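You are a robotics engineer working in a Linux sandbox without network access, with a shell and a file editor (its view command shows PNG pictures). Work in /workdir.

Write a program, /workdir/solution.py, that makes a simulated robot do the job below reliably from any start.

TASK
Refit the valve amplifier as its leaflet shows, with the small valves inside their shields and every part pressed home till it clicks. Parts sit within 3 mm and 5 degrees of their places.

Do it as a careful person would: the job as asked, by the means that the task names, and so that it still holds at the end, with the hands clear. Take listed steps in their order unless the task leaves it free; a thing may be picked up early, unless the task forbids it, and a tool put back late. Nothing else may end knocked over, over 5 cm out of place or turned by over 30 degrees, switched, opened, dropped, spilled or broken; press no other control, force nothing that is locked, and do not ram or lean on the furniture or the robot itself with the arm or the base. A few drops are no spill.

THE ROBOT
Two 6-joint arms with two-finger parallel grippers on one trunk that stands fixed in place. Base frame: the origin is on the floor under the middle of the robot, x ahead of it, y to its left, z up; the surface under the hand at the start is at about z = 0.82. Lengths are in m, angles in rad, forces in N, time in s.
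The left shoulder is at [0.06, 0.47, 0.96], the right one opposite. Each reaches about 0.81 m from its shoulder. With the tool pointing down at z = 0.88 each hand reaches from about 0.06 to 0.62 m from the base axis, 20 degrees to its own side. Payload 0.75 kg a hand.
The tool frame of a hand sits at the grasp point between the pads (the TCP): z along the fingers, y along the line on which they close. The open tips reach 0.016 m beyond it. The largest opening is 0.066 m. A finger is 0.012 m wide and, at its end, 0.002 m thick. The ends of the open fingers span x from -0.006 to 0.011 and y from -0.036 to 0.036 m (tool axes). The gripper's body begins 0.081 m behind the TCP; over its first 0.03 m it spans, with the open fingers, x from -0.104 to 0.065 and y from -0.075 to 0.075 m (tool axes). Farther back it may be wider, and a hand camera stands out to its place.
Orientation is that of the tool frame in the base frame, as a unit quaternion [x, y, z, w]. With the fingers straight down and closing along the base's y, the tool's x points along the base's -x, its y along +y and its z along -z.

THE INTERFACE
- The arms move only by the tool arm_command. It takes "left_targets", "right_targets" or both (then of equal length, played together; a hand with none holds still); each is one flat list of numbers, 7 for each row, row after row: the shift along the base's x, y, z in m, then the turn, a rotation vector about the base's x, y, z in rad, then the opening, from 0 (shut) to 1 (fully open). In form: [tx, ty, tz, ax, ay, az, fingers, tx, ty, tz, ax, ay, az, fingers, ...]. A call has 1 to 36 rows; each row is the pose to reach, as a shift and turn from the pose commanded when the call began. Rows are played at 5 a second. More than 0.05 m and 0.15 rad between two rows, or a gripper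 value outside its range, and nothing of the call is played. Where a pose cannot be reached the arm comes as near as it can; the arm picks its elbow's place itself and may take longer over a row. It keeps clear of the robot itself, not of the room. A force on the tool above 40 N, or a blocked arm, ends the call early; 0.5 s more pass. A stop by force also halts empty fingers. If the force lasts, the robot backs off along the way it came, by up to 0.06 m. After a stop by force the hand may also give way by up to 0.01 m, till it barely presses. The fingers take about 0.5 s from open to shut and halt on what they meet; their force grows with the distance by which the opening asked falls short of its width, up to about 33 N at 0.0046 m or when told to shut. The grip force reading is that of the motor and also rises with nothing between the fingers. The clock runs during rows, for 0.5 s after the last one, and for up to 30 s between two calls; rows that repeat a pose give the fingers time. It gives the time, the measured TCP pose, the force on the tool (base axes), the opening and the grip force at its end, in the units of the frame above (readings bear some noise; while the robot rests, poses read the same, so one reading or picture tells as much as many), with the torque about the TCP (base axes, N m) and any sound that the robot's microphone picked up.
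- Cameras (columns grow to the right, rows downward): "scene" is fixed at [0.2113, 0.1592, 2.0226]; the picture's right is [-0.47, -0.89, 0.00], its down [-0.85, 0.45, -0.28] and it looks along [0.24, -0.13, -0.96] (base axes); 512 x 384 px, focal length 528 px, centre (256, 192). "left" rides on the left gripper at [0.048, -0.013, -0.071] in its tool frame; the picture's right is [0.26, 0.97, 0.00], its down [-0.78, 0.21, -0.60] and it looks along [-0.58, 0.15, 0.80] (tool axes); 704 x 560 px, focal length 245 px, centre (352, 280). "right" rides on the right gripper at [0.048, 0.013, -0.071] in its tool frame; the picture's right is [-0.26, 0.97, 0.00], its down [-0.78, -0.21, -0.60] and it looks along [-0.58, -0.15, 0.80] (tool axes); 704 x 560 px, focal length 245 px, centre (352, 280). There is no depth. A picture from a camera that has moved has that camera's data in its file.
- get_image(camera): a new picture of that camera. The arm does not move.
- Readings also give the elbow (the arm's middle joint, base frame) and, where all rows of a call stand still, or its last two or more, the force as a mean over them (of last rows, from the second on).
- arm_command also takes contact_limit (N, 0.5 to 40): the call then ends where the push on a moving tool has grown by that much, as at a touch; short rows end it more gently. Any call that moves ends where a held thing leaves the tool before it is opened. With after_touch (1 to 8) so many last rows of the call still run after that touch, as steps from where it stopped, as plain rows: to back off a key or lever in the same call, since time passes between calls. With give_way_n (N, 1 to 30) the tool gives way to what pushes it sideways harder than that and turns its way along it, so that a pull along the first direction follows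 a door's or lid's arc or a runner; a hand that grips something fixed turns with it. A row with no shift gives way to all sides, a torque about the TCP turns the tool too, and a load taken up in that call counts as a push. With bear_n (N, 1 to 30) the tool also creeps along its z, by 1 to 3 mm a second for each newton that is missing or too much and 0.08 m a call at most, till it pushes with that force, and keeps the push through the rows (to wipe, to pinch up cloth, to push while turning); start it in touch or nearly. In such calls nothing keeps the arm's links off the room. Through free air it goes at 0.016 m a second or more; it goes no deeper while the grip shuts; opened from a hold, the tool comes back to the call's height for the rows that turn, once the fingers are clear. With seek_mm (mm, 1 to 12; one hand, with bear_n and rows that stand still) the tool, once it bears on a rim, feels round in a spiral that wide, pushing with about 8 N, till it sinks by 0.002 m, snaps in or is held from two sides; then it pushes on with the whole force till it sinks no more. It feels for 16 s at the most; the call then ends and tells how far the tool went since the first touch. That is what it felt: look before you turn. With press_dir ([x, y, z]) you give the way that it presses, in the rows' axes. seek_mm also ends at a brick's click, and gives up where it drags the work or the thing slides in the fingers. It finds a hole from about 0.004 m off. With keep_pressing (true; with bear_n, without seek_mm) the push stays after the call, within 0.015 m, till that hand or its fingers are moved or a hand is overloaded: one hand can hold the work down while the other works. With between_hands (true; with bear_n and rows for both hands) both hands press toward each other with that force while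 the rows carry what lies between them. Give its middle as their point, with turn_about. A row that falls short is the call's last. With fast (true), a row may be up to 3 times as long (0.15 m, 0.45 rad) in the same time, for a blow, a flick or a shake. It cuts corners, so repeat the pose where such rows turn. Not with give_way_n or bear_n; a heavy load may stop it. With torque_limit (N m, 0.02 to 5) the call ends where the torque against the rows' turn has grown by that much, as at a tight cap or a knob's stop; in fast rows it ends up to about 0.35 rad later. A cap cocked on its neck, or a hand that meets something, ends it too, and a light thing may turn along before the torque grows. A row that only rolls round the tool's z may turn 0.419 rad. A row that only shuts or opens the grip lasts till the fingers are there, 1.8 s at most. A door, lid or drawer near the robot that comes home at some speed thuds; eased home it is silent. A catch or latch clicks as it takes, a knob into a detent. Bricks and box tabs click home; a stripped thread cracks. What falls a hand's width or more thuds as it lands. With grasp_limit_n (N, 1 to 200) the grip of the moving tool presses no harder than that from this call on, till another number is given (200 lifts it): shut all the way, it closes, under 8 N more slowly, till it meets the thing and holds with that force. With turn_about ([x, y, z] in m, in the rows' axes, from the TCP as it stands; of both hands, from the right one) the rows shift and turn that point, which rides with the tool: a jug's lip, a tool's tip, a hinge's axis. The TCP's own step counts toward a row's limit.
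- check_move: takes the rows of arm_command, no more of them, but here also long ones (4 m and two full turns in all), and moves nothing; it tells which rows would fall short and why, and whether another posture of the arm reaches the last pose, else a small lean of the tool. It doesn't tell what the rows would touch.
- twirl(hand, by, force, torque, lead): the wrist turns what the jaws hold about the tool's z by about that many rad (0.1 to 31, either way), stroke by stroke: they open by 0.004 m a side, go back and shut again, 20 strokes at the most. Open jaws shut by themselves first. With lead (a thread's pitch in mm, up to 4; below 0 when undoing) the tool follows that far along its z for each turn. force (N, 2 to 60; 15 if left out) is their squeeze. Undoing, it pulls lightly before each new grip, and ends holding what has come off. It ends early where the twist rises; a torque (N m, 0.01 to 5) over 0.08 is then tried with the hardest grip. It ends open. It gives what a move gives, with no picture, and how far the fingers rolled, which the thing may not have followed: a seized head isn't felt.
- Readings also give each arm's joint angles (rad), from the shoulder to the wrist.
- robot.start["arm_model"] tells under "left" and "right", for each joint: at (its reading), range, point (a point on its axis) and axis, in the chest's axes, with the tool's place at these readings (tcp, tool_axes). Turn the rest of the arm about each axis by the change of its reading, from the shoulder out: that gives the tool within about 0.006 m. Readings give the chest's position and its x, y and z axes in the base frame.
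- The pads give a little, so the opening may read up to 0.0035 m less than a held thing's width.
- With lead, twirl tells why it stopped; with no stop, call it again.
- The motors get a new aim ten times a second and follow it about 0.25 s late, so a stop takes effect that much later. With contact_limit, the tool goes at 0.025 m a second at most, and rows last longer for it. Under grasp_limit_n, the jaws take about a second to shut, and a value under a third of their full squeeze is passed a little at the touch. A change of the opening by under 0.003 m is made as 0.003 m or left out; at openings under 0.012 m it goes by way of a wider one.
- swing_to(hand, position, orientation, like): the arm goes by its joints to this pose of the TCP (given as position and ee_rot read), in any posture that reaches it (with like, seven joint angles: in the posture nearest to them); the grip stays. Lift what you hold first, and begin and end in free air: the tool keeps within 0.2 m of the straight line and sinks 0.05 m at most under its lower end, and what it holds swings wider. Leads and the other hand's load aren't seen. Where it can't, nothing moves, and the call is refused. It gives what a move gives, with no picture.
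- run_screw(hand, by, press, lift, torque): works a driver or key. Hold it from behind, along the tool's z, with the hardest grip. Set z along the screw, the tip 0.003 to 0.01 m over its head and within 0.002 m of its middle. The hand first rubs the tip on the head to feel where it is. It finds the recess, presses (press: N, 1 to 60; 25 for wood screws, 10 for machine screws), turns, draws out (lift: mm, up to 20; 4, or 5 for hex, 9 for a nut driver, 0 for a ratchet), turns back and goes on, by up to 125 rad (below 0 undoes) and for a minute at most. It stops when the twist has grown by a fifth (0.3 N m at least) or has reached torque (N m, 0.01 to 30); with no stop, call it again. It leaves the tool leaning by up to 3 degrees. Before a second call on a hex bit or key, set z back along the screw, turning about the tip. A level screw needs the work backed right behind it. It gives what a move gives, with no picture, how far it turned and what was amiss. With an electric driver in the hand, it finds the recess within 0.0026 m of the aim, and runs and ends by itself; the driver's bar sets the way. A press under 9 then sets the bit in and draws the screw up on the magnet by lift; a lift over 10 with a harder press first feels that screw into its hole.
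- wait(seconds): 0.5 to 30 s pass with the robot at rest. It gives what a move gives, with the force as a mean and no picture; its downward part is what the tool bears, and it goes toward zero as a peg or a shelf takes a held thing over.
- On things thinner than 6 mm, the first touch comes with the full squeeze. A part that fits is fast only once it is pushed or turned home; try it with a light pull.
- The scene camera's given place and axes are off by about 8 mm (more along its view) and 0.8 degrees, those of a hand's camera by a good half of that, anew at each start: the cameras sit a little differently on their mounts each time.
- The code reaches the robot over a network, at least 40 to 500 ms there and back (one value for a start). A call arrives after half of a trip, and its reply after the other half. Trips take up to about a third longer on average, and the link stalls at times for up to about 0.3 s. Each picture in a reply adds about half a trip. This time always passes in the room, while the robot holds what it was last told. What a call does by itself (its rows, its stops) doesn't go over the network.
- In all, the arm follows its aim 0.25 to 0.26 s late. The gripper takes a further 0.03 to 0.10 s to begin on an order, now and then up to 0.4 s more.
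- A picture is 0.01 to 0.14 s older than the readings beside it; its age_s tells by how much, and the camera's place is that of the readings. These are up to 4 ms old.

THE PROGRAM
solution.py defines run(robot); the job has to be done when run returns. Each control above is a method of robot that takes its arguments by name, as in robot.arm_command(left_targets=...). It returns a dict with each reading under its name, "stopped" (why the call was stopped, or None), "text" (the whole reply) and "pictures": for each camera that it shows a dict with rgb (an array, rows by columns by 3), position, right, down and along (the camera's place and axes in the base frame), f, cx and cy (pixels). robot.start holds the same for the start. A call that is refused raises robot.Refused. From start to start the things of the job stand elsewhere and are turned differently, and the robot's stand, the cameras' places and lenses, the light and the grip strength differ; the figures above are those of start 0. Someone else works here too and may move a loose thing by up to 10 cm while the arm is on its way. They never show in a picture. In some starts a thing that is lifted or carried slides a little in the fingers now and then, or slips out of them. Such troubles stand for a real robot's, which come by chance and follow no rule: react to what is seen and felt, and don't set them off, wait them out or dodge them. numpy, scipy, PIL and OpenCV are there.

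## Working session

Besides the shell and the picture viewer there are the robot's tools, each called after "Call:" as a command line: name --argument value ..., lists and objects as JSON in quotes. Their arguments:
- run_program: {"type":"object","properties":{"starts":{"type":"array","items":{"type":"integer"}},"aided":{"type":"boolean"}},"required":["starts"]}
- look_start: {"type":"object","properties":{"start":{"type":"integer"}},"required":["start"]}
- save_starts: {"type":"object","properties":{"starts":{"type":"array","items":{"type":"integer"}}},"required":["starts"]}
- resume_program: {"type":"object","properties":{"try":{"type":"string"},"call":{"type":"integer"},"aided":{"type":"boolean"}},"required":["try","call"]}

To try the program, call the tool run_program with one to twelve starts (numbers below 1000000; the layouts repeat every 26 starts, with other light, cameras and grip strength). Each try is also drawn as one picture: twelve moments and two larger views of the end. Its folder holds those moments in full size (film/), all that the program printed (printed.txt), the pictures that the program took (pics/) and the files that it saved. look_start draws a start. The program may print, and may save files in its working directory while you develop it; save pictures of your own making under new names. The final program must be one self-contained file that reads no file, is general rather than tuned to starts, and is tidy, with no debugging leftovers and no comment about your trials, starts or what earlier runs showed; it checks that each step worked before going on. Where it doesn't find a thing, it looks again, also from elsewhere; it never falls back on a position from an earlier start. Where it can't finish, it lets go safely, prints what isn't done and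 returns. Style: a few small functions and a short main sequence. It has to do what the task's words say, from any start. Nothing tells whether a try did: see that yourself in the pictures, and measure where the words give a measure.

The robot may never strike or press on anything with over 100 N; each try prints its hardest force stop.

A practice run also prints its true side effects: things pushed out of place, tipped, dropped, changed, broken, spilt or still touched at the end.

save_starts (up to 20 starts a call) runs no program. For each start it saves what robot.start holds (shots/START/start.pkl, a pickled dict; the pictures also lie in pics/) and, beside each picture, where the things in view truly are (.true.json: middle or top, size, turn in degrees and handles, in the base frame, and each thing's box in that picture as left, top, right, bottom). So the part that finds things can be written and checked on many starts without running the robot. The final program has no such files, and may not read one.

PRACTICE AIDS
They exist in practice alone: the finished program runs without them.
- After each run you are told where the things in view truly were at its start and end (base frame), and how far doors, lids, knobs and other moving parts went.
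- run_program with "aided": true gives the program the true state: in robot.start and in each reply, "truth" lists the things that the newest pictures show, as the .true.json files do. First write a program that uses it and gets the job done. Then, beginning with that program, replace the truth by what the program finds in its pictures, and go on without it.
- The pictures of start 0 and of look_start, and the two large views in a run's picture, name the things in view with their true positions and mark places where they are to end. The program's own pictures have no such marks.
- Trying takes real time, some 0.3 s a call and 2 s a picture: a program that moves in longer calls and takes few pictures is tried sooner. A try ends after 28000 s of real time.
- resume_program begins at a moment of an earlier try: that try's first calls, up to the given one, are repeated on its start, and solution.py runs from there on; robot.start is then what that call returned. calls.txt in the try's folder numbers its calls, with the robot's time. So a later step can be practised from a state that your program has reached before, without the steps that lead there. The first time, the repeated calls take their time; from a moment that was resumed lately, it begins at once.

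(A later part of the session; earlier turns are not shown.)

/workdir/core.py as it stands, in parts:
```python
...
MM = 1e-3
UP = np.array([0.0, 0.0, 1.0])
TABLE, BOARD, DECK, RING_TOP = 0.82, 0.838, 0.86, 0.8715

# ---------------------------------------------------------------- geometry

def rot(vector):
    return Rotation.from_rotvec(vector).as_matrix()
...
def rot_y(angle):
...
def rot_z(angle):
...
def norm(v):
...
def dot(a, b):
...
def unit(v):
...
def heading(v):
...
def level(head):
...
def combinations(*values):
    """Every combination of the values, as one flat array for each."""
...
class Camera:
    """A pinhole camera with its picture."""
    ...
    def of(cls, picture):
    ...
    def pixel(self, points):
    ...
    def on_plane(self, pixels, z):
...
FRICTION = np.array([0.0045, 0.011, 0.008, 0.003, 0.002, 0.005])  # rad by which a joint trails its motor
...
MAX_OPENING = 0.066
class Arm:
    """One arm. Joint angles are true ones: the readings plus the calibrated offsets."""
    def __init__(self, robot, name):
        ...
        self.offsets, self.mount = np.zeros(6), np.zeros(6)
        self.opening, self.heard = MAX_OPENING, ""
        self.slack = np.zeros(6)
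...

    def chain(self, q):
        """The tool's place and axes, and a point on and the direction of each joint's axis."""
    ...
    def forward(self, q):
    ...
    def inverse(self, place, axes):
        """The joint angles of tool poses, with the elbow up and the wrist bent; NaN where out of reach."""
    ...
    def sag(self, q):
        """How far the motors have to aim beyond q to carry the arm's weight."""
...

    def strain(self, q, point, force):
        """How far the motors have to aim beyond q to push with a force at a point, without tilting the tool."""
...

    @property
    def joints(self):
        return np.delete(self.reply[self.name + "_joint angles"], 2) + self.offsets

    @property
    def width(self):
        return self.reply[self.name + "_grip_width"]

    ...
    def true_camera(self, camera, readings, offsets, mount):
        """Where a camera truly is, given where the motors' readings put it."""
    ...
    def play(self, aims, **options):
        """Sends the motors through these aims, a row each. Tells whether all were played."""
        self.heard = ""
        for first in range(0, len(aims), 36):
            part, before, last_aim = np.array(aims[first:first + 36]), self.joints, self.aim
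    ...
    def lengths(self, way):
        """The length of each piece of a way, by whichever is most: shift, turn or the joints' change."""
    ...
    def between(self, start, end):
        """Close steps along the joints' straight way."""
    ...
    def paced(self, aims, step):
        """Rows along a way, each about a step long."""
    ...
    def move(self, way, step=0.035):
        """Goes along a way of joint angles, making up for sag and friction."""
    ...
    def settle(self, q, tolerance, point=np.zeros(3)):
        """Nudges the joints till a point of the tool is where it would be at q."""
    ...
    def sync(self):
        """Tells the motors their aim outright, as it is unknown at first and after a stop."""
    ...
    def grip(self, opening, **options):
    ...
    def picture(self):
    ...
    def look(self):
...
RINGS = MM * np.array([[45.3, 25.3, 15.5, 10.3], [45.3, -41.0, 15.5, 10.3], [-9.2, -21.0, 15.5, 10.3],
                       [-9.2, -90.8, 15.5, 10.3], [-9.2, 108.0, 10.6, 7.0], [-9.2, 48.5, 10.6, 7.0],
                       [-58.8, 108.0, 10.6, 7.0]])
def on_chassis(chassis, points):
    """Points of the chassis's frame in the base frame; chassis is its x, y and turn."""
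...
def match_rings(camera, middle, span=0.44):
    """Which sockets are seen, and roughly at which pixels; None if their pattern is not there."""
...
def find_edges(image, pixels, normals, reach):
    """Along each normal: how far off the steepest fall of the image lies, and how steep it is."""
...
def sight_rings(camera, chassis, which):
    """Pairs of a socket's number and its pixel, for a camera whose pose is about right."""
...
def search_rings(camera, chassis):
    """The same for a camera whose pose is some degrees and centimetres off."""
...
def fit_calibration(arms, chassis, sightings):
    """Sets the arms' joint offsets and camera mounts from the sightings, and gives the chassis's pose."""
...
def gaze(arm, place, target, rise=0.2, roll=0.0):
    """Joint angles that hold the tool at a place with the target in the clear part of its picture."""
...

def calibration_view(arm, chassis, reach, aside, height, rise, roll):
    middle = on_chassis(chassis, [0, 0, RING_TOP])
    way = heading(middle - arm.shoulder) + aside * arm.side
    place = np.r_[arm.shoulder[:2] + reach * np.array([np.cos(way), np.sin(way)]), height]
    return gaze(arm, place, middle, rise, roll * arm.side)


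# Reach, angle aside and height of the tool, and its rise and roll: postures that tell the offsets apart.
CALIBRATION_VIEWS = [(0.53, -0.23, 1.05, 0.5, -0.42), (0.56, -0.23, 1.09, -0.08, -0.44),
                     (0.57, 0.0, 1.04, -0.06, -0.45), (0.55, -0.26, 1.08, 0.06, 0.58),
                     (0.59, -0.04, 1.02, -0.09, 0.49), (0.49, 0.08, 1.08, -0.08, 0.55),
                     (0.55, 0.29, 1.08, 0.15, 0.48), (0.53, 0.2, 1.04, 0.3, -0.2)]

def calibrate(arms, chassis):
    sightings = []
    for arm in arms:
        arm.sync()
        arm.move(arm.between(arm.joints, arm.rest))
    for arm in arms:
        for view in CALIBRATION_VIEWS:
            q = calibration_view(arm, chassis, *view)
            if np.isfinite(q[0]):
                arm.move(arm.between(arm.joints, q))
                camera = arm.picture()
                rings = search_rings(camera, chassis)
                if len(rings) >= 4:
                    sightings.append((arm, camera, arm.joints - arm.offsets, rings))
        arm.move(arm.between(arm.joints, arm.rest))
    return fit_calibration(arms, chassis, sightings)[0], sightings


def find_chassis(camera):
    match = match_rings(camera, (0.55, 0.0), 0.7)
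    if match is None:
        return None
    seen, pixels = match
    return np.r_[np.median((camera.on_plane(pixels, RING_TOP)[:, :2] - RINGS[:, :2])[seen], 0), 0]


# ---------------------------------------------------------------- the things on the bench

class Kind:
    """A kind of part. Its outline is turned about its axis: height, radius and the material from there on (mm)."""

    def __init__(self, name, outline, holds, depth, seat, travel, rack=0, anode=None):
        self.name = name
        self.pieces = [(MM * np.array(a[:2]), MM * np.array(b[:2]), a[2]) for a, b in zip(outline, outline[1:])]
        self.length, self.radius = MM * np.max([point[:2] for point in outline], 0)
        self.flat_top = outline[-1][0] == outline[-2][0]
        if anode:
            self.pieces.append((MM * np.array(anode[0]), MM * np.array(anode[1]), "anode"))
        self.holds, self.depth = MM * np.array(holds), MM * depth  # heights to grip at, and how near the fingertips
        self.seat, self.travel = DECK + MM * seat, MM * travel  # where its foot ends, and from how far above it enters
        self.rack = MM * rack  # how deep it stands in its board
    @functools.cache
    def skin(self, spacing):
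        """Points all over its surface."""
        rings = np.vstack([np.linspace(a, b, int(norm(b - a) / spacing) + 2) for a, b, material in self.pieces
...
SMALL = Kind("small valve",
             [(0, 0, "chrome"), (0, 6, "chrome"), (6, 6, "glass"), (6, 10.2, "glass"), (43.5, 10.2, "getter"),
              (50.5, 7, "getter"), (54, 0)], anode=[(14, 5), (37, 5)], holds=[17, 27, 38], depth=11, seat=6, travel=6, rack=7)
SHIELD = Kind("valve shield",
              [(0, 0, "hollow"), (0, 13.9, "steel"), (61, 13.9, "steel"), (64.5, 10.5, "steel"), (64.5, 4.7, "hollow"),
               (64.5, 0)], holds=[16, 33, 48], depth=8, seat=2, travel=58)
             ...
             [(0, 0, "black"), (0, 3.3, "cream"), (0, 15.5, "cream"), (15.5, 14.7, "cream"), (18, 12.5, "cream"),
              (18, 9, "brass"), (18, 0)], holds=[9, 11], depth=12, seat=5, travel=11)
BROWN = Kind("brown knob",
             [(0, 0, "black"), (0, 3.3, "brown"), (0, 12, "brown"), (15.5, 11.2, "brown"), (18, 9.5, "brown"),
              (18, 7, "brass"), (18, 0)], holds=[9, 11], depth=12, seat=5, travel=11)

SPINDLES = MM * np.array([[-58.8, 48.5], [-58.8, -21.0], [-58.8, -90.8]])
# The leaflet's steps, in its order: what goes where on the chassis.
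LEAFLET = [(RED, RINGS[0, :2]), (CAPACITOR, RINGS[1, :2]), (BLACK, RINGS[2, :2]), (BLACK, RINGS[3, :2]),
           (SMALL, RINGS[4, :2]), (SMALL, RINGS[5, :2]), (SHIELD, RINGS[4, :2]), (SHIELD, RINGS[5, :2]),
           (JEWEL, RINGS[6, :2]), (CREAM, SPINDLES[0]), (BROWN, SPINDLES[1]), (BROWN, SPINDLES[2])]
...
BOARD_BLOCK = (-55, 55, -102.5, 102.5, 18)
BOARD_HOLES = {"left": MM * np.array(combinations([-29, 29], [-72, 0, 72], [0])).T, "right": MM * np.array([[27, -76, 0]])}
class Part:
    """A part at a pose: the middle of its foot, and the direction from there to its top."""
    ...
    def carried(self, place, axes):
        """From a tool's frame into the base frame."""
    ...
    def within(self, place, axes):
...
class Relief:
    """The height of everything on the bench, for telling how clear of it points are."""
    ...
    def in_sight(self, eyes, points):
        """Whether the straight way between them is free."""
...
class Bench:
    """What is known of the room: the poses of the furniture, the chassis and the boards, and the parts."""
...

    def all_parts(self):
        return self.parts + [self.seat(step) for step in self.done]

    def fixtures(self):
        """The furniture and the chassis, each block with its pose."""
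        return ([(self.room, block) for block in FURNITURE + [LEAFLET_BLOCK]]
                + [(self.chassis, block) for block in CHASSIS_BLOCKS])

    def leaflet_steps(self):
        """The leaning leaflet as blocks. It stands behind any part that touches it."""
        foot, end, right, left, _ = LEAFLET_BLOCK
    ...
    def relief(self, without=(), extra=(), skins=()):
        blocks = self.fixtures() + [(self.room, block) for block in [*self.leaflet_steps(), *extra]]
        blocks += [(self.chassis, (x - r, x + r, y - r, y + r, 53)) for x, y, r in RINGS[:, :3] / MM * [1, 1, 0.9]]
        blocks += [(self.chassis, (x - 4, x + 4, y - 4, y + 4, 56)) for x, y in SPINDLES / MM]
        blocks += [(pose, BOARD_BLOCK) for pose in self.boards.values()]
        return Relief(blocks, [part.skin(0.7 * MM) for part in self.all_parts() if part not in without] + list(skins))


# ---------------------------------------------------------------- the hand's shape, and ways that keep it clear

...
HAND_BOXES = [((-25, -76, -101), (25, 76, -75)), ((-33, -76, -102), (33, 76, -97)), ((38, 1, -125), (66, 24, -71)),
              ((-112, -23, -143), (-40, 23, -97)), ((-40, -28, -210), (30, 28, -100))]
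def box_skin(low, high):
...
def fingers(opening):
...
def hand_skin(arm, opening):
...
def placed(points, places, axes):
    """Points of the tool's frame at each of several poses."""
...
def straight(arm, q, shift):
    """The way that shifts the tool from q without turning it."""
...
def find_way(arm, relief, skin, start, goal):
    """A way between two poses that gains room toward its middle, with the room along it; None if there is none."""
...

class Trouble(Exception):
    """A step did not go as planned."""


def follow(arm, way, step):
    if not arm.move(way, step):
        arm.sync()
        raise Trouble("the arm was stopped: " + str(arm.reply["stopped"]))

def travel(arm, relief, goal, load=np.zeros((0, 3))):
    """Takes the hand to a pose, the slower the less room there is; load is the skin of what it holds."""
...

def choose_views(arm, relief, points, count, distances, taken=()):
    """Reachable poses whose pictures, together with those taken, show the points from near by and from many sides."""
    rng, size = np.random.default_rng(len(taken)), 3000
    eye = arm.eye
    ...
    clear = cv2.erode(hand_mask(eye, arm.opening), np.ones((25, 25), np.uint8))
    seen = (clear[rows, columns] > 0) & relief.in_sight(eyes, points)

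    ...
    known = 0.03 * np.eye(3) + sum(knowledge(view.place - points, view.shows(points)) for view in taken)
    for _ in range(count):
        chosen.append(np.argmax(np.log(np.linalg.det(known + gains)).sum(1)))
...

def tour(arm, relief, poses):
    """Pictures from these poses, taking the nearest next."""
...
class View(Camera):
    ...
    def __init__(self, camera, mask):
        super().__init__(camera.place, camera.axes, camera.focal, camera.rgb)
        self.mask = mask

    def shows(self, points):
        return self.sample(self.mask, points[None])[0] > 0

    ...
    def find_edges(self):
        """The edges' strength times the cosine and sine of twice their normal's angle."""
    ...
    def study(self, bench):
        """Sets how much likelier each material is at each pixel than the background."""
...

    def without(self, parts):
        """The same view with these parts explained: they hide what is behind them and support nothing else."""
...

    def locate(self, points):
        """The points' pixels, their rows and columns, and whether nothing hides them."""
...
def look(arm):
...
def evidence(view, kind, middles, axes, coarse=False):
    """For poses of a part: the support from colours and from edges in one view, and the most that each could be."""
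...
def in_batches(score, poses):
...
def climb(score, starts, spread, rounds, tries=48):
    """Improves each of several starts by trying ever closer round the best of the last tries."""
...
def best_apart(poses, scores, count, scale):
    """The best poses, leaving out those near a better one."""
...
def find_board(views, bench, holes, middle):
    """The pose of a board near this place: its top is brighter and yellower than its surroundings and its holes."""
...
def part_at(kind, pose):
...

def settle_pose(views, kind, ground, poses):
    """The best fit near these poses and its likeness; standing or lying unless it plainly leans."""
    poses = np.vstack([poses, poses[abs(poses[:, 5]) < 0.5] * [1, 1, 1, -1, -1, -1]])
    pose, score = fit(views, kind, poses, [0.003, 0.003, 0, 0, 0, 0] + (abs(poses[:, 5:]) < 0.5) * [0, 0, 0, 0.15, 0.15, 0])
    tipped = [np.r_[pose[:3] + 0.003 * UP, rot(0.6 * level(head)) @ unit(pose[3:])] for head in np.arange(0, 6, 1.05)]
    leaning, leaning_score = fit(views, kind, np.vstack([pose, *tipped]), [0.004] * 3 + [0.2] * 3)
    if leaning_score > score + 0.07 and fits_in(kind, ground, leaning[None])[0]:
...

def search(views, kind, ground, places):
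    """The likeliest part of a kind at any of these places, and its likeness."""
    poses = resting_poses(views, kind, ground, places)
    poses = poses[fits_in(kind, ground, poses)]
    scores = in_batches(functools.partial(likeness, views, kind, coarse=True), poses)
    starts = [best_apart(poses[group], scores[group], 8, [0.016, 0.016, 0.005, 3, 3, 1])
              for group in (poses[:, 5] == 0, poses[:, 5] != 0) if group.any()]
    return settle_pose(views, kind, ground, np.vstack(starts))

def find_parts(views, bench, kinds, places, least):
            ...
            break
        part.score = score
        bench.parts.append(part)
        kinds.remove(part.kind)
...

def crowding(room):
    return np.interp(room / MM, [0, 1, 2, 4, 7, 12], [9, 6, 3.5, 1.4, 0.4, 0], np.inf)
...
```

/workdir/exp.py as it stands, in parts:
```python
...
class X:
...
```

View /workdir/v/a.png

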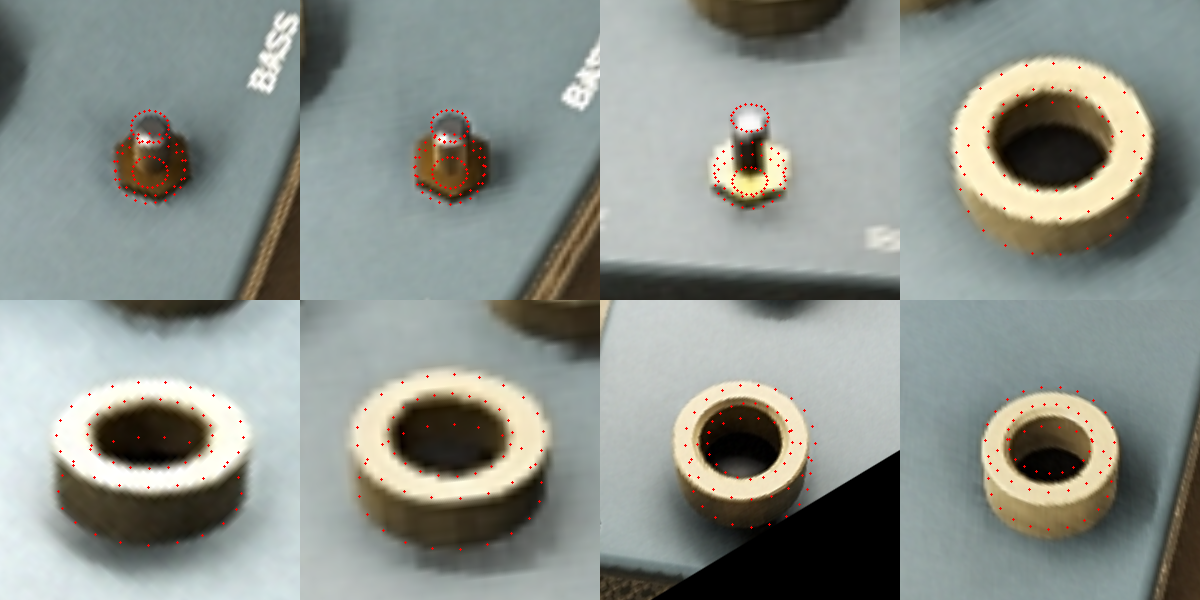

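```bash
cd /workdir && python - <<'E'
def sub(f,a,b):
    s=open(f).read();assert a in s,(f,a);open(f,'w').write(s.replace(a,b))
def cut(f,a,b,new):
    s=open(f).read();i=s.index(a);j=s.index(b,i) if b else len(s);open(f,'w').write(s[:i]+new+s[j:])
# arm
sub('src/b_arm.py','''        self.heard = ""
        for first''','''        for first''')
sub('src/b_arm.py','''        self.opening, self.heard = MAX_OPENING, ""''','''        self.opening, self.held, self.heard = MAX_OPENING, None, ""''')
# calibration
cut('src/c_calib.py','def calibration_view',"# Reach, angle aside",'''def calibration_view(arm, chassis, reach, aside, height, rise, roll):
    """The joint angles for one of the views, drawn in where it is out of reach; None if that does not help."""
    middle = on_chassis(chassis, [0, 0, RING_TOP])
    way = level(heading(middle - arm.shoulder) + aside * arm.side)
    for less in (0, 0.02, 0.04, 0.07, 0.1):
        q = gaze(arm, arm.shoulder * [1, 1, 0] + (reach - less) * way + height * UP, middle, rise, roll * arm.side)
        if np.isfinite(q[0]):
            return q


''')
cut('src/c_calib.py','def calibrate(',None,'''def calibrate(arms, chassis):
    """Calibrates both arms on the empty sockets. Gives the chassis's pose, and whether all pictures agree with it."""
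    shots = []
    for arm in arms:
        for q in (calibration_view(arm, chassis, *view) for view in CALIBRATION_VIEWS):
            if q is not None:
                arm.move(arm.between(arm.joints, q))
                shots.append((arm, arm.picture(), arm.joints - arm.offsets))
        arm.move(arm.between(arm.joints, arm.rest))
    rings = [search_rings(camera, chassis) for _, camera, _ in shots]
    for least in (2, 4, 5):
        sightings = [(*shot, seen) for shot, seen in zip(shots, rings) if len(seen) >= 4]
        if min(sum(sighting[0] is arm for sighting in sightings) for arm in arms) < least:
            return chassis, False
        chassis, misfit = fit_calibration(arms, chassis, sightings)
        rings = [sight_rings(arm.true_camera(camera, readings, arm.offsets, arm.mount), chassis, range(len(RINGS)))
                 for arm, camera, readings in shots]
    return chassis, np.median(abs(misfit)) < 0.5


def cameras_on_bench(robot, arms):
    """The scene's picture, then pictures of the bench's middle from the hands."""
    yield Camera.of(robot.get_image(camera="scene")["pictures"]["scene"])
    for y, arm in itertools.product((0.1, 0.2, 0), arms):
        q = gaze(arm, [0.4, -y * arm.side, 1.12], [0.58, 0, DECK])
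        if np.isfinite(q[0]):
            arm.move(arm.between(arm.joints, q))
            camera = arm.picture()
            arm.move(arm.between(arm.joints, arm.rest))
            yield camera


def find_chassis(robot, arms):
    """The chassis's pose, with the arms calibrated on the way."""
    for arm in arms:
        arm.sync()
        arm.move(arm.between(arm.joints, arm.rest))
    for camera in cameras_on_bench(robot, arms):
        match = match_rings(camera, (0.55, 0.0), 0.7)
        if match is not None:
            seen, pixels = match
            rough = np.r_[np.median((camera.on_plane(pixels, RING_TOP)[:, :2] - RINGS[:, :2])[seen], 0), 0]
            chassis, sound = calibrate(arms, rough)
            if sound:
                return chassis
    raise Trouble("the chassis was not found")
''')
cut('src/d_world.py','class Trouble','def follow','')
sub('src/a_geom.py','''

# ---------------------------------------------------------------- geometry''','''

class Trouble(Exception):
    """A step did not go as planned."""


# ---------------------------------------------------------------- geometry''')
cut('src/d_world.py','def travel(',None,'''def travel(arm, relief, goal, short=0.0):
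    """Takes the hand to a pose, or to some way short of it, the slower the less room there is."""
    skin = np.vstack([hand_skin(arm, max(arm.width, arm.opening))] + ([arm.held.skin(5 * MM)] if arm.held else []))
    found = find_way(arm, relief, skin, arm.joints, goal) if np.isfinite(goal[0]) else None
    if found is None:
        raise Trouble("there is no free way for the " + arm.name + " hand")
    way, room = found
    count = max(np.sum(np.cumsum(arm.lengths(way)[::-1]) >= short) + 1, 2)
    follow(arm, way[:count], np.interp(minimum_filter1d(room, 7), [0.004, 0.02], [0.008, 0.035])[:count])


def arm_skin(arm):
    """Points round a hand and its forearm as they stand, with some room to spare."""
    place, axes, joints, _ = arm.chain(arm.joints)
    spare = np.vstack([0.015 * level(np.arange(4) * np.pi / 2)])
    forearm = np.linspace(joints[2], joints[4], 20)[:, None] + 3 * spare
    return np.vstack([forearm, placed(hand_skin(arm, arm.width), place, axes)[:, None] + spare]).reshape(-1, 3)
''')
sub('src/d_world.py','SPINDLES = MM','''
SOCKET = Kind("socket", [(0, 15.5, "cream"), (11.5, 15.5, "lid"), (11.5, 10.3, "black"), (11.5, 0)])
SMALL_SOCKET = Kind("small socket", [(0, 10.6, "cream"), (11.5, 10.6, "lid"), (11.5, 7, "black"), (11.5, 0)])
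SPINDLE = Kind("spindle", [(0, 6, "brass"), (3.5, 6, "brass"), (3.5, 3, "chrome"), (16, 3, "chrome"), (16, 0)])

SPINDLES = MM''')
sub('src/d_world.py','seat=5, travel=11)\n\n\nSOCKET','seat=5, travel=11)\nSOCKET')
sub('src/d_world.py','def __init__(self, name, outline, holds, depth, seat, travel, rack=0','def __init__(self, name, outline, holds=(), depth=0, seat=0, travel=0, rack=0')
sub('src/d_world.py','''    def all_parts(self):
        return self.parts + [self.seat(step) for step in self.done]
''','''    def all_parts(self):
        return self.parts + [self.seat(step) for step in self.done]

    def landmarks(self):
        """What shows at each place on the chassis: the part put there last, else the socket or spindle."""
        kinds = {tuple(ring[:2]): SOCKET if ring[2] > 0.012 else SMALL_SOCKET for ring in RINGS}
        kinds.update({tuple(place): SPINDLE for place in SPINDLES})
        kinds.update({tuple(LEAFLET[step][1]): LEAFLET[step][0] for step in sorted(self.done)})
        return [(kind, np.r_[place, kind.seat + kind.length / 2]) for place, kind in kinds.items()]
''')
sub('src/d_world.py','''        blocks += [(self.chassis, (x - r, x + r, y - r, y + r, 53)) for x, y, r in RINGS[:, :3] / MM * [1, 1, 0.9]]
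        blocks += [(self.chassis, (x - 4, x + 4, y - 4, y + 4, 56)) for x, y in SPINDLES / MM]
        blocks += [(pose, BOARD_BLOCK) for pose in self.boards.values()]
        return Relief(blocks, [part.skin(0.7 * MM) for part in self.all_parts() if part not in without] + list(skins))
''','''        blocks += [(pose, BOARD_BLOCK) for pose in self.boards.values()]
        things = self.all_parts() + [Part(kind, on_chassis(self.chassis, [*middle[:2], DECK]), UP)
                                     for kind, middle in self.landmarks() if kind in (SOCKET, SMALL_SOCKET, SPINDLE)]
        return Relief(blocks, [thing.skin(0.7 * MM) for thing in things if thing not in without] + list(skins))
''')
# views
sub('src/e_view.py','def choose_views(arm, relief, points, count, distances, taken=()):','def choose_views(arm, relief, sight, points, count, distances, taken=()):')
sub('src/e_view.py','''and from many sides."""''','''and from many sides.
    The hand keeps clear of one relief; the other tells what hides the points."""''')
sub('src/e_view.py','& relief.in_sight(eyes','& sight.in_sight(eyes')
sub('src/e_view.py','    for _ in range(count):','    for _ in range(min(count, len(q))):')
sub('src/e_view.py','''def tour(arm, relief, poses):''','''def tour(arm, relief, poses):''')
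cut('src/f_sight.py','    def without(self','    def locate','''    def without(self, parts, skins=()):
        """The same view with these things explained: they hide what is behind them and support nothing else."""
        view = copy.copy(self)
        view.depth, covered = self.depth.copy(), np.zeros(self.odds.shape[1:], np.uint8)
        for skin in [part.skin(4 * MM) for part in parts] + list(skins):
            depths = (skin - self.place) @ self.axes[:, 2]
            if depths.min() > 0.01:
                cv2.fillConvexPoly(covered, cv2.convexHull(np.int32(self.pixel(skin) / 2)), 1)
                for third in np.array_split(np.arange(len(skin)), 3):
                    outline = cv2.convexHull(np.int32(self.pixel(skin[max(third[0] - 12, 0):third[-1] + 12]) / 4))
                    view.depth = np.minimum(view.depth, cv2.fillConvexPoly(view.depth.copy(), outline, depths[third].mean()))
        view.odds = np.where(covered, np.clip(self.odds, -60, 20), self.odds)
        return view

''')
sub('src/f_sight.py','''        self.mask = mask

''','''        self.mask = mask
        self.find_edges()

''')
sub('src/g_find.py','''        part.score = score
''','')
sub('src/g_find.py','''def settle_pose(views, kind, ground, poses):
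    """The best fit near these poses and its likeness; standing or lying unless it plainly leans."""
''','''def settle_pose(views, kind, ground, poses, hints):
    """The best fit near these poses and its likeness; standing or lying unless it plainly leans."""
''')
sub('src/g_find.py','np.vstack([pose, *tipped])','np.vstack([pose, *tipped, *hints])')
sub('src/g_find.py','def search(views, kind, ground, places):','def search(views, kind, ground, places, hints=()):')
sub('src/g_find.py','''    poses = poses[fits_in(kind, ground, poses)]
''','''    poses = poses[fits_in(kind, ground, poses)]
    if not len(poses):
        return Part(kind, [*places[0], TABLE], UP), 0
''')
sub('src/g_find.py','np.vstack(starts))','np.vstack(starts), hints)')
sub('src/d_world.py','''    def skin(self, spacing):
        return self.foot''','''    @property
    def pose(self):
        return np.r_[self.middle, self.axis]

    def skin(self, spacing):
        return self.foot''')
open('src/g_find.py','a').write('''

def places_round(middle, radius):
    steps = np.arange(-radius, radius + MM, 0.003 if radius < 0.04 else 0.005)
    return middle[:2] + np.array(combinations(steps, steps)).T


def track_chassis(views, bench, spread):
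    """The chassis's pose near where it was, by its sockets, spindles and seated parts, and their mean likeness."""
    marks = bench.landmarks()

    def score(poses, coarse=False):
        middles = placed(np.array([middle for _, middle in marks]), poses * [1, 1, 0], rot_z(poses[:, 2]))
        return np.mean([likeness(views, kind, np.c_[middles[:, k], np.tile(UP, (len(poses), 1))], coarse)
                        for k, (kind, _) in enumerate(marks)], 0)

    rough, poses = functools.partial(score, coarse=True), bench.chassis[None]
    if spread > 0.01:
        shifts = np.arange(-spread, spread, 0.007)
        poses = poses + np.array(combinations(shifts, shifts, np.arange(-0.3, 0.31, 0.075))).T
        poses = best_apart(poses, in_batches(rough, poses), 10, [0.01, 0.01, 0.1])
    poses = climb(score, climb(rough, poses, [0.003, 0.003, 0.02], 4), [0.001, 0.001, 0.008], 5)
    return poses[np.argmax(score(poses))], score(poses).max()


def fit_held(views, held, place, axes):
    """How a part truly sits in a hand, and its likeness. It can slide and tip between the pads, hardly across them."""
    def score(slips, coarse=False):
        middles = place + (held.middle + slips[:, :3]) @ axes.T
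        turned = dot(rot_y(slips[:, 3]), held.axis + slips[:, 4:] * [0, 1, 0]) @ axes.T
        unlikely = 0.012 * np.log1p(norm(slips[:, [0, 2, 3]] / [0.002, 0.002, 0.05]) ** 2)
        unlikely += 0.01 * norm(slips[:, [1, 4]] / [0.0015, 0.02]) ** 2
        return likeness(views, held.kind, np.c_[middles, turned], coarse) - unlikely

    along, turn = combinations([-0.008, 0, 0.008], [-0.25, 0, 0.25])
    slips, spreads = np.c_[along[:, None] * held.axis, turn, 0 * turn], np.array([0.003, 0.0007, 0.003, 0.08, 0.01])
    slips = np.vstack([0 * spreads, climb(functools.partial(score, coarse=True), slips, spreads, 4)])
    slips = climb(score, slips, 0.45 * spreads, 6)
    slip = slips[np.argmax(score(slips))]
    return part_at(held.kind, np.r_[held.middle + slip[:3], rot_y(slip[3]) @ held.axis]), score(slips).max()
''')
sub('src/h_plan.py','''def crowding(room):''','''def pose_near(arm, held, target, q):
    """The joint angles that bring a held part to the target, turning the tool least from where it is at q."""
    axes = arm.forward(q)[1]
    axes = rot(np.cross(axes @ held.axis, target.axis)) @ axes
    return arm.inverse(target.foot - axes @ held.foot, axes)


def crowding(room):''')
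E
cat > src/i_act.py <<'E'


# ---------------------------------------------------------------- looking over the bench

# Blocks that cover anything that may stand beside the chassis, for when the parts' places are not known.
UNKNOWN = [(-330, 140, 140, 480, 112), (-330, 140, -480, -140, 85), (-330, -80, -140, 140, 85)]
PLAIN, FAINT = 0.19, 0.11  # likeness of a part that is plainly there, and of one that may be


class Crew:
    """The two arms and what they know of the bench."""

    def __init__(self, robot):
        self.arms = [Arm(robot, "left"), Arm(robot, "right")]
        self.bench = Bench(find_chassis(robot, self.arms))

    def other(self, arm):
        return self.arms[arm is self.arms[0]]

    def relief(self, arm, **options):
        """What this arm has to keep clear of, the other arm included."""
        return self.bench.relief(skins=[arm_skin(self.other(arm))], **options)

    def park(self, arm, **options):
        if abs(arm.joints - arm.rest).max() > 0.1:
            travel(arm, self.relief(arm, **options), arm.rest)

    def views_of(self, arm, points, count, distances, taken=(), unseen=(), extra=()):
        """Pictures of some points from an arm; unseen parts do not count as hiding them."""
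        relief, sight = self.relief(arm, extra=extra), self.bench.relief(without=unseen)
        views = tour(arm, relief, choose_views(arm, relief, sight, points, count, distances, taken))
        for view in views:
            view.study(self.bench)
        return views


def survey(crew, points, count, taken=()):
    """Pictures of these points, each arm taking those on its side."""
    views = []
    for arm in crew.arms:
        own = points[(points[:, 1] - crew.bench.room[1] / 2) * arm.side < 0.03]
        if len(own):
            crew.park(crew.other(arm), extra=UNKNOWN)
            views += crew.views_of(arm, own, count, (0.16, 0.28), taken, crew.bench.parts, UNKNOWN)
    return views


def bench_points(bench, xs, ys):
    """Points just over the table, the boards and the deck, from a grid in mm round the chassis."""
    points = on_chassis(bench.room, MM * np.array(combinations(xs, ys, [0])).T)
    points[:, 2] = np.maximum(bench.relief(without=bench.parts).height(points) + 0.005, BOARD)
    return points[points[:, 2] < DECK + 0.01]


def take_stock(crew):
    """Finds the boards and all loose parts anew; looks wider and closer while any is missing."""
    bench = crew.bench
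    beside = np.r_[np.arange(-455, -150, 50), np.arange(155, 460, 50)]
    views = survey(crew, bench_points(bench, np.arange(-170, 131, 50), beside), 8)
    bench.parts, bench.boards = [], {}
    for arm in crew.arms:
        bench.boards[arm.name] = find_board(views, bench, BOARD_HOLES[arm.name], bench.room[:2] + [-0.03, -0.3 * arm.side])
    for view in views:
        view.study(bench)
    places = bench.room[:2] + np.array(combinations(np.arange(-0.38, 0.14, 0.005), np.arange(-0.62, 0.62, 0.005))).T
    for least, highest in ((PLAIN, BOARD), (0.16, DECK), (0.14, DECK), (FAINT, DECK)):
        missing = [kind for step, (kind, _) in enumerate(LEAFLET) if step not in bench.done]
        for part in bench.parts:
            missing.remove(part.kind)
        guesses = find_parts(views, bench, missing, places[bench.relief().height(places) < highest + MM], least)
        if not guesses or least == FAINT:
            return
        everywhere = bench_points(bench, np.arange(-350, 131, 40), np.arange(-560, 561, 40))
        views += survey(crew, everywhere, 4, views)
        views += survey(crew, np.array([guess.middle for guess, _ in guesses.values()]), 2, views)


def look_again(crew, arm, part, radius):
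    """Sights a part from close by, within a radius of where it should be. Gives it and the views."""
    bench, views = crew.bench, []
    crew.park(crew.other(arm))
    for radius, count in ((radius, 3), (0.12, 4)):
        ring = max(radius - 0.01, part.kind.radius) * level(np.arange(6)) + 0.005 * UP
        points = np.vstack([part.foot, part.foot + part.kind.length * part.axis, part.middle + ring])
        views += crew.views_of(arm, points, count, (0.11 + radius / 2, 0.21 + radius / 2), views, [part])
        others = [other for other in bench.all_parts() if other is not part]
        clear = [view.without(others) for view in views]
        found, score = search(clear, part.kind, bench.relief(without=[part]), places_round(part.middle, radius), [part.pose])
        if score > PLAIN - 0.04:
            bench.parts[bench.parts.index(part)] = found
            return found, clear
    bench.parts.remove(part)
    raise Trouble("the " + part.kind.name + " is not where it was")


# ---------------------------------------------------------------- picking up and pushing

def holds_it(arm):
    return -6 * MM < arm.width - width_across(arm.held) < 2.5 * MM


def check_hold(arm):
    if not holds_it(arm):
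        name, arm.held = arm.held.kind.name, None
        raise Trouble("the " + name + " is not in the " + arm.name + " hand")


def last_look(crew, arm, part, views):
    """The part's pose as the hand sees it just before it takes it."""
    view = look(arm)
    view.study(crew.bench)
    view = view.without([other for other in crew.bench.all_parts() if other is not part])
    spreads = [0.002, 0.002, 0] + [0.06 * (abs(part.axis[2]) < 0.5)] * 2 + [0]
    pose, _ = fit([view] * 3 + views, part.kind, part.pose[None], spreads)
    colour, edge, area, length = evidence(view, part.kind, pose[None, :3], unit(pose[None, 3:]))[:, 0]
    if length > 60 and colour < 0 and edge < 0.04 * length:
        raise Trouble("the " + part.kind.name + " has moved")
    return part_at(part.kind, pose)


def pick(crew, arm, part, held, views):
    bench = crew.bench
    crew.park(crew.other(arm))
    holds = Holds(arm, bench.relief(without=[part]), [held], part, lift_from(part))
    arm.grip(holds.opening[0])
    travel(arm, crew.relief(arm), holds.q[0], short=0.03)
    arm.settle(arm.joints, 1)
    seen = last_look(crew, arm, part, views)
    q = pose_near(arm, held, seen, holds.q[0])
    if not np.isfinite(q[0]) or norm(seen.middle - part.middle) > 0.005:
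        raise Trouble("the " + part.kind.name + " is off its place")
    follow(arm, arm.between(arm.joints, q), 0.006)
    arm.settle(q, 0.8 * MM)
    arm.grip(0)
    arm.held = seen.within(*arm.pose)
    arm.held = part_at(part.kind, np.r_[arm.held.middle * [1, 0, 1], held.axis])
    if not holds_it(arm):
        arm.held = None
        arm.grip(holds.opening[0])
        raise Trouble("the fingers missed the " + part.kind.name)
    bench.parts.remove(part)
    follow(arm, straight(arm, q, lift_from(part) * UP), 0.008)
    check_hold(arm)


def push(crew, arm, part, q, shift):
    """Shoves a part into the open with the shut fingers. Gives it where it should now be."""
    crew.park(crew.other(arm))
    arm.grip(0)
    travel(arm, crew.relief(arm), q)
    arm.settle(q, MM)
    moved = Part(part.kind, part.foot + shift - 3 * MM * unit(shift), part.axis)
    crew.bench.parts[crew.bench.parts.index(part)] = moved
    way = straight(arm, q, shift)
    follow(arm, way[np.isfinite(way[:, 0])], 0.004)
    crew.park(arm)
    arm.grip(MAX_OPENING)
    return moved


# ---------------------------------------------------------------- setting down and pressing home

def two_views(crew, arm, target):
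    """The hand's own picture of what it holds, and one from the other hand."""
    place, axes = arm.pose
    held, views = arm.held.carried(place, axes), [look(arm)]
    views[0].study(crew.bench)
    points = np.vstack([held.foot, held.middle, target.foot + min(target.kind.travel + 0.006, 0.02) * UP])
    hand = [placed(points, place, axes) for points in fingers(arm.width + MM)]
    hand += [placed(MM * box_skin(*box) * [1, arm.side, 1], place, axes) for box in HAND_BOXES]
    return views + [view.without([], hand) for view in crew.views_of(crew.other(arm), points, 1, (0.15, 0.3), views)]


def sight_chassis(crew, views, held):
    views = [view.without(crew.bench.parts + [held]) for view in views]
    pose, score = track_chassis(views, crew.bench, 0)
    if score < 0.07:
        pose, score = track_chassis(views, crew.bench, 0.12)
    if score < 0.07:
        raise Trouble("the chassis is not to be seen")
    crew.bench.chassis = pose


def sight_held(crew, arm, views):
    views = [view.without(crew.bench.all_parts()) for view in views]
    arm.held, score = fit_held(views, arm.held, *arm.pose)
    if arm.held.kind in (SHIELD, SMALL):
        flipped, flipped_score = fit_held(views, part_at(arm.held.kind, arm.held.pose * [1, 1, 1, -1, -1, -1]), *arm.pose)
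        if flipped_score > score + 0.04:
            arm.held = flipped


def hover(crew, arm, target_of, on_chassis_too):
    """Holds the part over its target, and sights both until they agree. Gives the joint angles for the target."""
    for _ in range(4):
        target = target_of()
        holds = Holds(arm, crew.bench.relief(), [arm.held], target, lift_from(target))
        if not np.isfinite(holds.cost[0]):
            raise Trouble("the " + target.kind.name + " cannot be put there as it is held")
        crew.park(crew.other(arm))
        travel(arm, crew.relief(arm), straight(arm, holds.q[0], lift_from(target) * UP)[-1])
        views = two_views(crew, arm, target)
        arm.grip(0)
        check_hold(arm)
        if on_chassis_too:
            sight_chassis(crew, views, arm.held.carried(*arm.pose))
        sight_held(crew, arm, views)
        q = pose_near(arm, arm.held, target_of(), holds.q[0])
        if arm.held.carried(*arm.pose).axis @ target.axis > 0.99 and norm(arm.forward(q)[0] - arm.forward(holds.q[0])[0]) < 0.008:
            return q, holds.opening[0]
    raise Trouble("the " + target.kind.name + " does not stay put in the hand")


def go_to(arm, q, shift, step=0.006, tolerance=None):
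    """Goes straight to the pose of q, shifted."""
    place, axes = arm.forward(q)
    goal = arm.inverse(place + shift, axes)
    if not np.isfinite(goal[0]):
        raise Trouble("the " + arm.name + " hand cannot reach")
    follow(arm, arm.between(arm.joints, goal), step)
    if tolerance:
        arm.settle(goal, tolerance, arm.held.foot if arm.held else np.zeros(3))
    return goal


def let_go(crew, arm, opening):
    arm.held = None
    arm.grip(opening)
    crew.park(arm)


def set_down(crew, arm, target):
    q, opening = hover(crew, arm, lambda: target, False)
    go_to(arm, q, 0.004 * UP, tolerance=MM)
    go_to(arm, q, -0.0015 * UP, 0.003)
    crew.bench.parts.append(target)
    let_go(crew, arm, opening)
    crew.park(crew.other(arm))
    return target


def bear_down(arm, q, point, forces):
    """Presses a point of the tool straight down from the pose of q, harder and harder until something clicks."""
    place, axes = arm.forward(q)
    for force in forces:
        sunk = (place + axes @ point - placed(point[None], *arm.pose)[0])[2]
        q = arm.inverse(place - max(sunk, 0) * UP, axes)
        if "snap" in arm.heard or not np.isfinite(q[0]):
            break
        aim = q + arm.sag(q) + arm.strain(q, place + axes @ point, -force * UP) + FRICTION * [0, 1, 0, 0, 0, 0]
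        if not arm.play(arm.paced(np.array([arm.aim, aim]), 0.006)):
            arm.sync()
            break
    return (place + axes @ point - placed(point[None], *arm.pose)[0])[2]


def ease_off(arm):
    aim = arm.joints + arm.sag(arm.joints)
    arm.play(arm.paced(np.array([arm.aim, aim]), 0.02) + [aim])


def try_entry(arm, q, aside):
    """Lowers the held part at an offset from its seat and presses. Tells whether it went in."""
    kind = arm.held.kind
    rim = min(kind.travel, 0.011)
    for height in np.linspace(kind.travel + 0.003, rim + 0.002, 1 if kind.travel == rim else 4):
        above = go_to(arm, q, aside + height * UP, tolerance=0.5 * MM if height > kind.travel else None)
        if (arm.pose[0] - arm.forward(above)[0])[2] > 0.005:
            return False
    above = go_to(arm, q, aside + rim * UP, 0.004)
    entered = bear_down(arm, above, arm.held.foot, (3, 6, 10, 14, 18)) > 2 * MM
    if entered:
        bear_down(arm, above, arm.held.foot, (22, 26, 30))
    ease_off(arm)
    return entered or "snap" in arm.heard


def press_on_top(crew, step):
    """Presses a part that stands in its socket home with the fingertips."""
    seat, relief = crew.bench.seat(step), crew.bench.relief()
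    tip = Part(seat.kind, seat.foot + (seat.kind.length + 0.014) * UP, UP)
    helds = [Part(seat.kind, PAD_MIDDLE + 0.016 * UP, rot_y(angle) @ -UP) for angle in np.arange(-0.9, 0.91, 0.15)]
    places, axes = (values.reshape(-1, *values.shape[2:]) for values in tool_poses(helds, tip, SPINS))
    rated = [hand_cost(arm, relief, places, axes, [(np.full(len(places), 0.005), 0)], -0.016 * UP) for arm in crew.arms]
    side, choice = np.unravel_index(np.argmin([cost + 3 * axes[:, 2, 2] for _, _, cost in rated]), (2, len(places)))
    arm, q = crew.arms[side], rated[side][0][choice]
    crew.park(crew.other(arm))
    arm.grip(0.005)
    travel(arm, crew.relief(arm), q)
    arm.settle(q, MM)
    arm.heard = ""
    bear_down(arm, go_to(arm, q, -0.006 * UP), PAD_MIDDLE + 0.016 * UP, (3, 6, 10, 14, 18, 22, 26, 30, 33))
    ease_off(arm)
    go_to(arm, q, 0.005 * UP)
    crew.park(arm)
    return "snap" in arm.heard


def seat_part(crew, arm, step):
    """Puts the held part into its place and presses it home."""
    bench, kind = crew.bench, arm.held.kind
    for asides in ([np.zeros(3)], [np.zeros(3), *(2 * MM * level(np.arange(5) * 1.257))]):
        q, opening = hover(crew, arm, lambda: bench.seat(step), True)
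        arm.heard = ""
        for aside in asides:
            if try_entry(arm, q, aside):
                clicked = "snap" in arm.heard
                bench.done.append(step)
                let_go(crew, arm, opening)
                crew.park(crew.other(arm))
                if not (clicked or press_on_top(crew, step)):
                    print("No click was heard from the", kind.name)
                return
            go_to(arm, q, aside + (kind.travel + 0.004) * UP)
            check_hold(arm)
    raise Trouble("the " + kind.name + " does not go in")


# ---------------------------------------------------------------- the job

def fit_part(crew, step):
    """Brings a part to the place of this step: pushed free and set down on the way as often as it takes."""
    bench, arms, kind = crew.bench, crew.arms, LEAFLET[step][0]
    if not any(part.kind is kind for part in bench.parts):
        take_stock(crew)
    parts = [part for part in bench.parts if part.kind is kind]
    if not parts:
        raise Trouble("no " + kind.name + " was found")
    part, radius = min(parts, key=lambda part: grip_cost(arms, bench.relief(without=[part]), part)), 0.02
    for _ in range(6):
        part, views = look_again(crew, arms[int(part.middle[1] < 0)], part, radius)
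        awkward = grip_cost(arms, bench.relief(without=[part]), part)
        cost, arm, q, shift = plan_push(arms, bench, part) if awkward > 4 else (np.inf, None, None, None)
        if cost + 1 < awkward:
            part, radius = push(crew, arm, part, q, shift), 0.06
            continue
        goal = bench.seat(step)
        cost, arm, held, target = plan_move(arms, bench, part, goal)
        if not np.isfinite(cost):
            raise Trouble("the " + kind.name + " cannot be gripped where it is")
        pick(crew, arm, part, held, views)
        if target is goal:
            return seat_part(crew, arm, step)
        part, radius = set_down(crew, arm, target), 0.02
    raise Trouble("the " + kind.name + " does not come nearer its place")


def empty_hands(crew):
    """Sets down whatever is held, on the free table, and parks both arms."""
    for arm in sorted(crew.arms, key=lambda arm: arm.held is not None):
        if arm.held and holds_it(arm):
            relief = crew.bench.relief()
            set_down(crew, arm, min(stopovers(crew.bench, relief, arm.held.kind),
                                    key=lambda pose: Holds(arm, relief, [arm.held], pose, 0.012).cost[0]))
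        arm.held = None
        crew.park(arm)
        arm.grip(MAX_OPENING)


def run(robot):
    crew = Crew(robot)
    for step, (kind, _) in enumerate(LEAFLET):
        for attempt in range(5):
            try:
                if attempt:
                    empty_hands(crew)
                if step not in crew.bench.done:
                    fit_part(crew, step)
                break
            except (Trouble, robot.Refused) as trouble:
                print("Step", step + 1, "-", trouble)
        else:
            break
    empty_hands(crew)
    for step, (kind, _) in enumerate(LEAFLET):
        if step not in crew.bench.done:
            print("Not done: step", step + 1, "-", kind.name)
E
sed -i '/arm.settle(arm.joints, 1)/d' src/i_act.py; python build.py && python -c "import core"
cat > dev.py <<'E'
"""development wrapper: logs what the steps found, beside the truth where aided"""
from harness import *
import core,resource,traceback
from core import MM,UP,norm,unit
def run(robot,main=None):
    R=Logged(robot);st=which_start();S=Fake();S.crew=None;S.depth=0;log=open('steps.txt','w');t0=time.time()
    def say(*a): print(f"[{R.n} p{R.np} t{R.state['clock'] if R.state else 0:.0f} c{time.process_time():.0f}]"+' '*S.depth,*a,file=log,flush=True)
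    def rel(p): return np.round((p-[*S.crew.bench.room[:2],.82])*1000,1)
    def true(kind,mid):
        T=[t for t in (R.truth or []) if t['name']==kind.name and 'centre' in t]
        if not T: return ''
        e=min(((mid-to_mine(t['centre'],S.crew.bench.room,cy(st)),t['tilt']) for t in T),key=lambda x:norm(x[0]));return f' err {np.round(e[0]*1000,1)} truetilt {e[1]}'
    def P(p): return f"{p.kind.name} {rel(p.middle)} tilt {np.degrees(np.arccos(np.clip(p.axis[2],-1,1))):.0f} head {np.degrees(core.heading(p.axis)):.0f}"
    def H(h): return f"held foot {np.round(h.foot*1000,1)} ang {np.degrees(np.arctan2(h.axis[0],-h.axis[2])):.1f}"
    def save(tag):
        c=S.crew;b=c.bench;D=lambda p:p and (p.kind.name,p.foot,p.axis)
        R.note('state',tag=tag,arms={a.name:(a.offsets,a.mount,a.aim,a.slack,a.opening,D(a.held)) for a in c.arms},room=b.room,chassis=b.chassis,boards=b.boards,parts=[D(p) for p in b.parts],done=list(b.done))
    def wrap(name,before=None,after=None,nest=0):
        f=getattr(core,name)
        def g(*a,**k):
            if before: before(*a,**k)
            S.depth+=nest
            try: r=f(*a,**k)
            except core.Trouble as e:
                if nest and not getattr(e,'said',0): e.said=1;say('TROUBLE',name,e)
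                raise
            finally: S.depth-=nest
            if after: after(r,*a,**k)
            return r
        setattr(core,name,g)
    init=core.Crew.__init__
    def crew(s,robot):
        init(s,robot);S.crew=s;R.note('cal',c=s.bench.room,cal={a.name:(a.offsets,a.mount) for a in s.arms});say('chassis',s.bench.room)
    core.Crew.__init__=crew;S.init=lambda c:setattr(S,'crew',c)
    wrap('calibrate',after=lambda r,*a:say('calibrate',r))
    wrap('fit_part',lambda c,s:(save('step'),say('STEP',s+1,core.LEAFLET[s][0].name)),nest=1)
    wrap('empty_hands',lambda c:(save('empty'),say('empty_hands')),nest=1)
    wrap('take_stock',lambda c:say('take_stock'),lambda r,c:(save('stock'),say('boards',{k:np.r_[rel(np.r_[v[:2],.82])[:2],np.degrees(v[2]).round()] for k,v in c.bench.boards.items()}),[say('  ',P(p)) for p in c.bench.parts]),1)
    wrap('find_parts',after=lambda r,*a:r and say('missing',[(P(g),round(s,2)) for g,s in r.values()]))
    wrap('search',after=lambda r,*a:setattr(S,'score',r[1]))
    wrap('look_again',after=lambda r,*a:(save('look'),say('look',P(r[0]),f'{S.score:.2f}',len(r[1]),true(r[0].kind,r[0].middle))))
    wrap('last_look',after=lambda r,c,a,p,v:say('last look',np.round((r.middle-p.middle)*1000,1),true(r.kind,r.middle)))
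    wrap('plan_push',after=lambda r,*a:say('plan_push',round(r[0],1),r[1] and (r[1].name,r[3]*1000)))
    wrap('plan_move',after=lambda r,*a:say('plan',round(r[0],1),r[1].name,H(r[2]),'to',P(r[3])))
    wrap('pick',after=lambda r,c,a,*k:say('picked',f'w {a.width*1000:.1f}',H(a.held)))
    wrap('track_chassis',after=lambda r,v,b,s:say('chassis',np.round((r[0]-b.room)*[1000,1000,57],1),f'{r[1]:.2f}',len(v),'views'))
    def fh(r,v,h,pl,ax):
        m=r[0].carried(pl,ax);say('fit_held foot',np.round(ax@(r[0].foot-h.foot)*1000,1),f'turn {np.degrees(np.arccos(min(1,r[0].axis@h.axis))):.1f} s {r[1]:.2f} tilt {np.degrees(np.arccos(np.clip(m.axis[2],-1,1))):.1f}',true(h.kind,m.middle),'nominal'+true(h.kind,h.carried(pl,ax).middle)[4:-11])
    wrap('fit_held',after=fh)
    wrap('bear_down',after=lambda r,a,q,p,f:say('bear',f[-1],f'sunk {r*1000:.1f}',a.reply[a.name+'_force'],a.heard))
    wrap('try_entry',after=lambda r,a,q,s:r or say('no entry',s*1000))
    wrap('set_down',after=lambda r,*a:say('set down'))
    wrap('press_on_top',after=lambda r,*a:say('press_on_top',r))
    play=core.Arm.play
    def p2(a,*x,**k):
        r=play(a,*x,**k);h=[l for l in a.reply['text'].splitlines() if l.startswith('heard') and l!='heard: snap']
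        if h or not r: say('!!',a.name,h,a.reply['stopped'])
        return r
    core.Arm.play=p2
    try: (main(R,S) if main else core.run(R))
    except Exception: traceback.print_exc();say(traceback.format_exc())
    print(f"calls {R.n} pics {R.np} cpu {time.process_time():.0f} real {time.time()-t0:.0f} MB {resource.getrusage(0).ru_maxrss//1024}")
E
cat > solution.py <<'E'
import sys; sys.path.insert(0,'/workdir')
from dev import run
E
```

```text
(no output)
```

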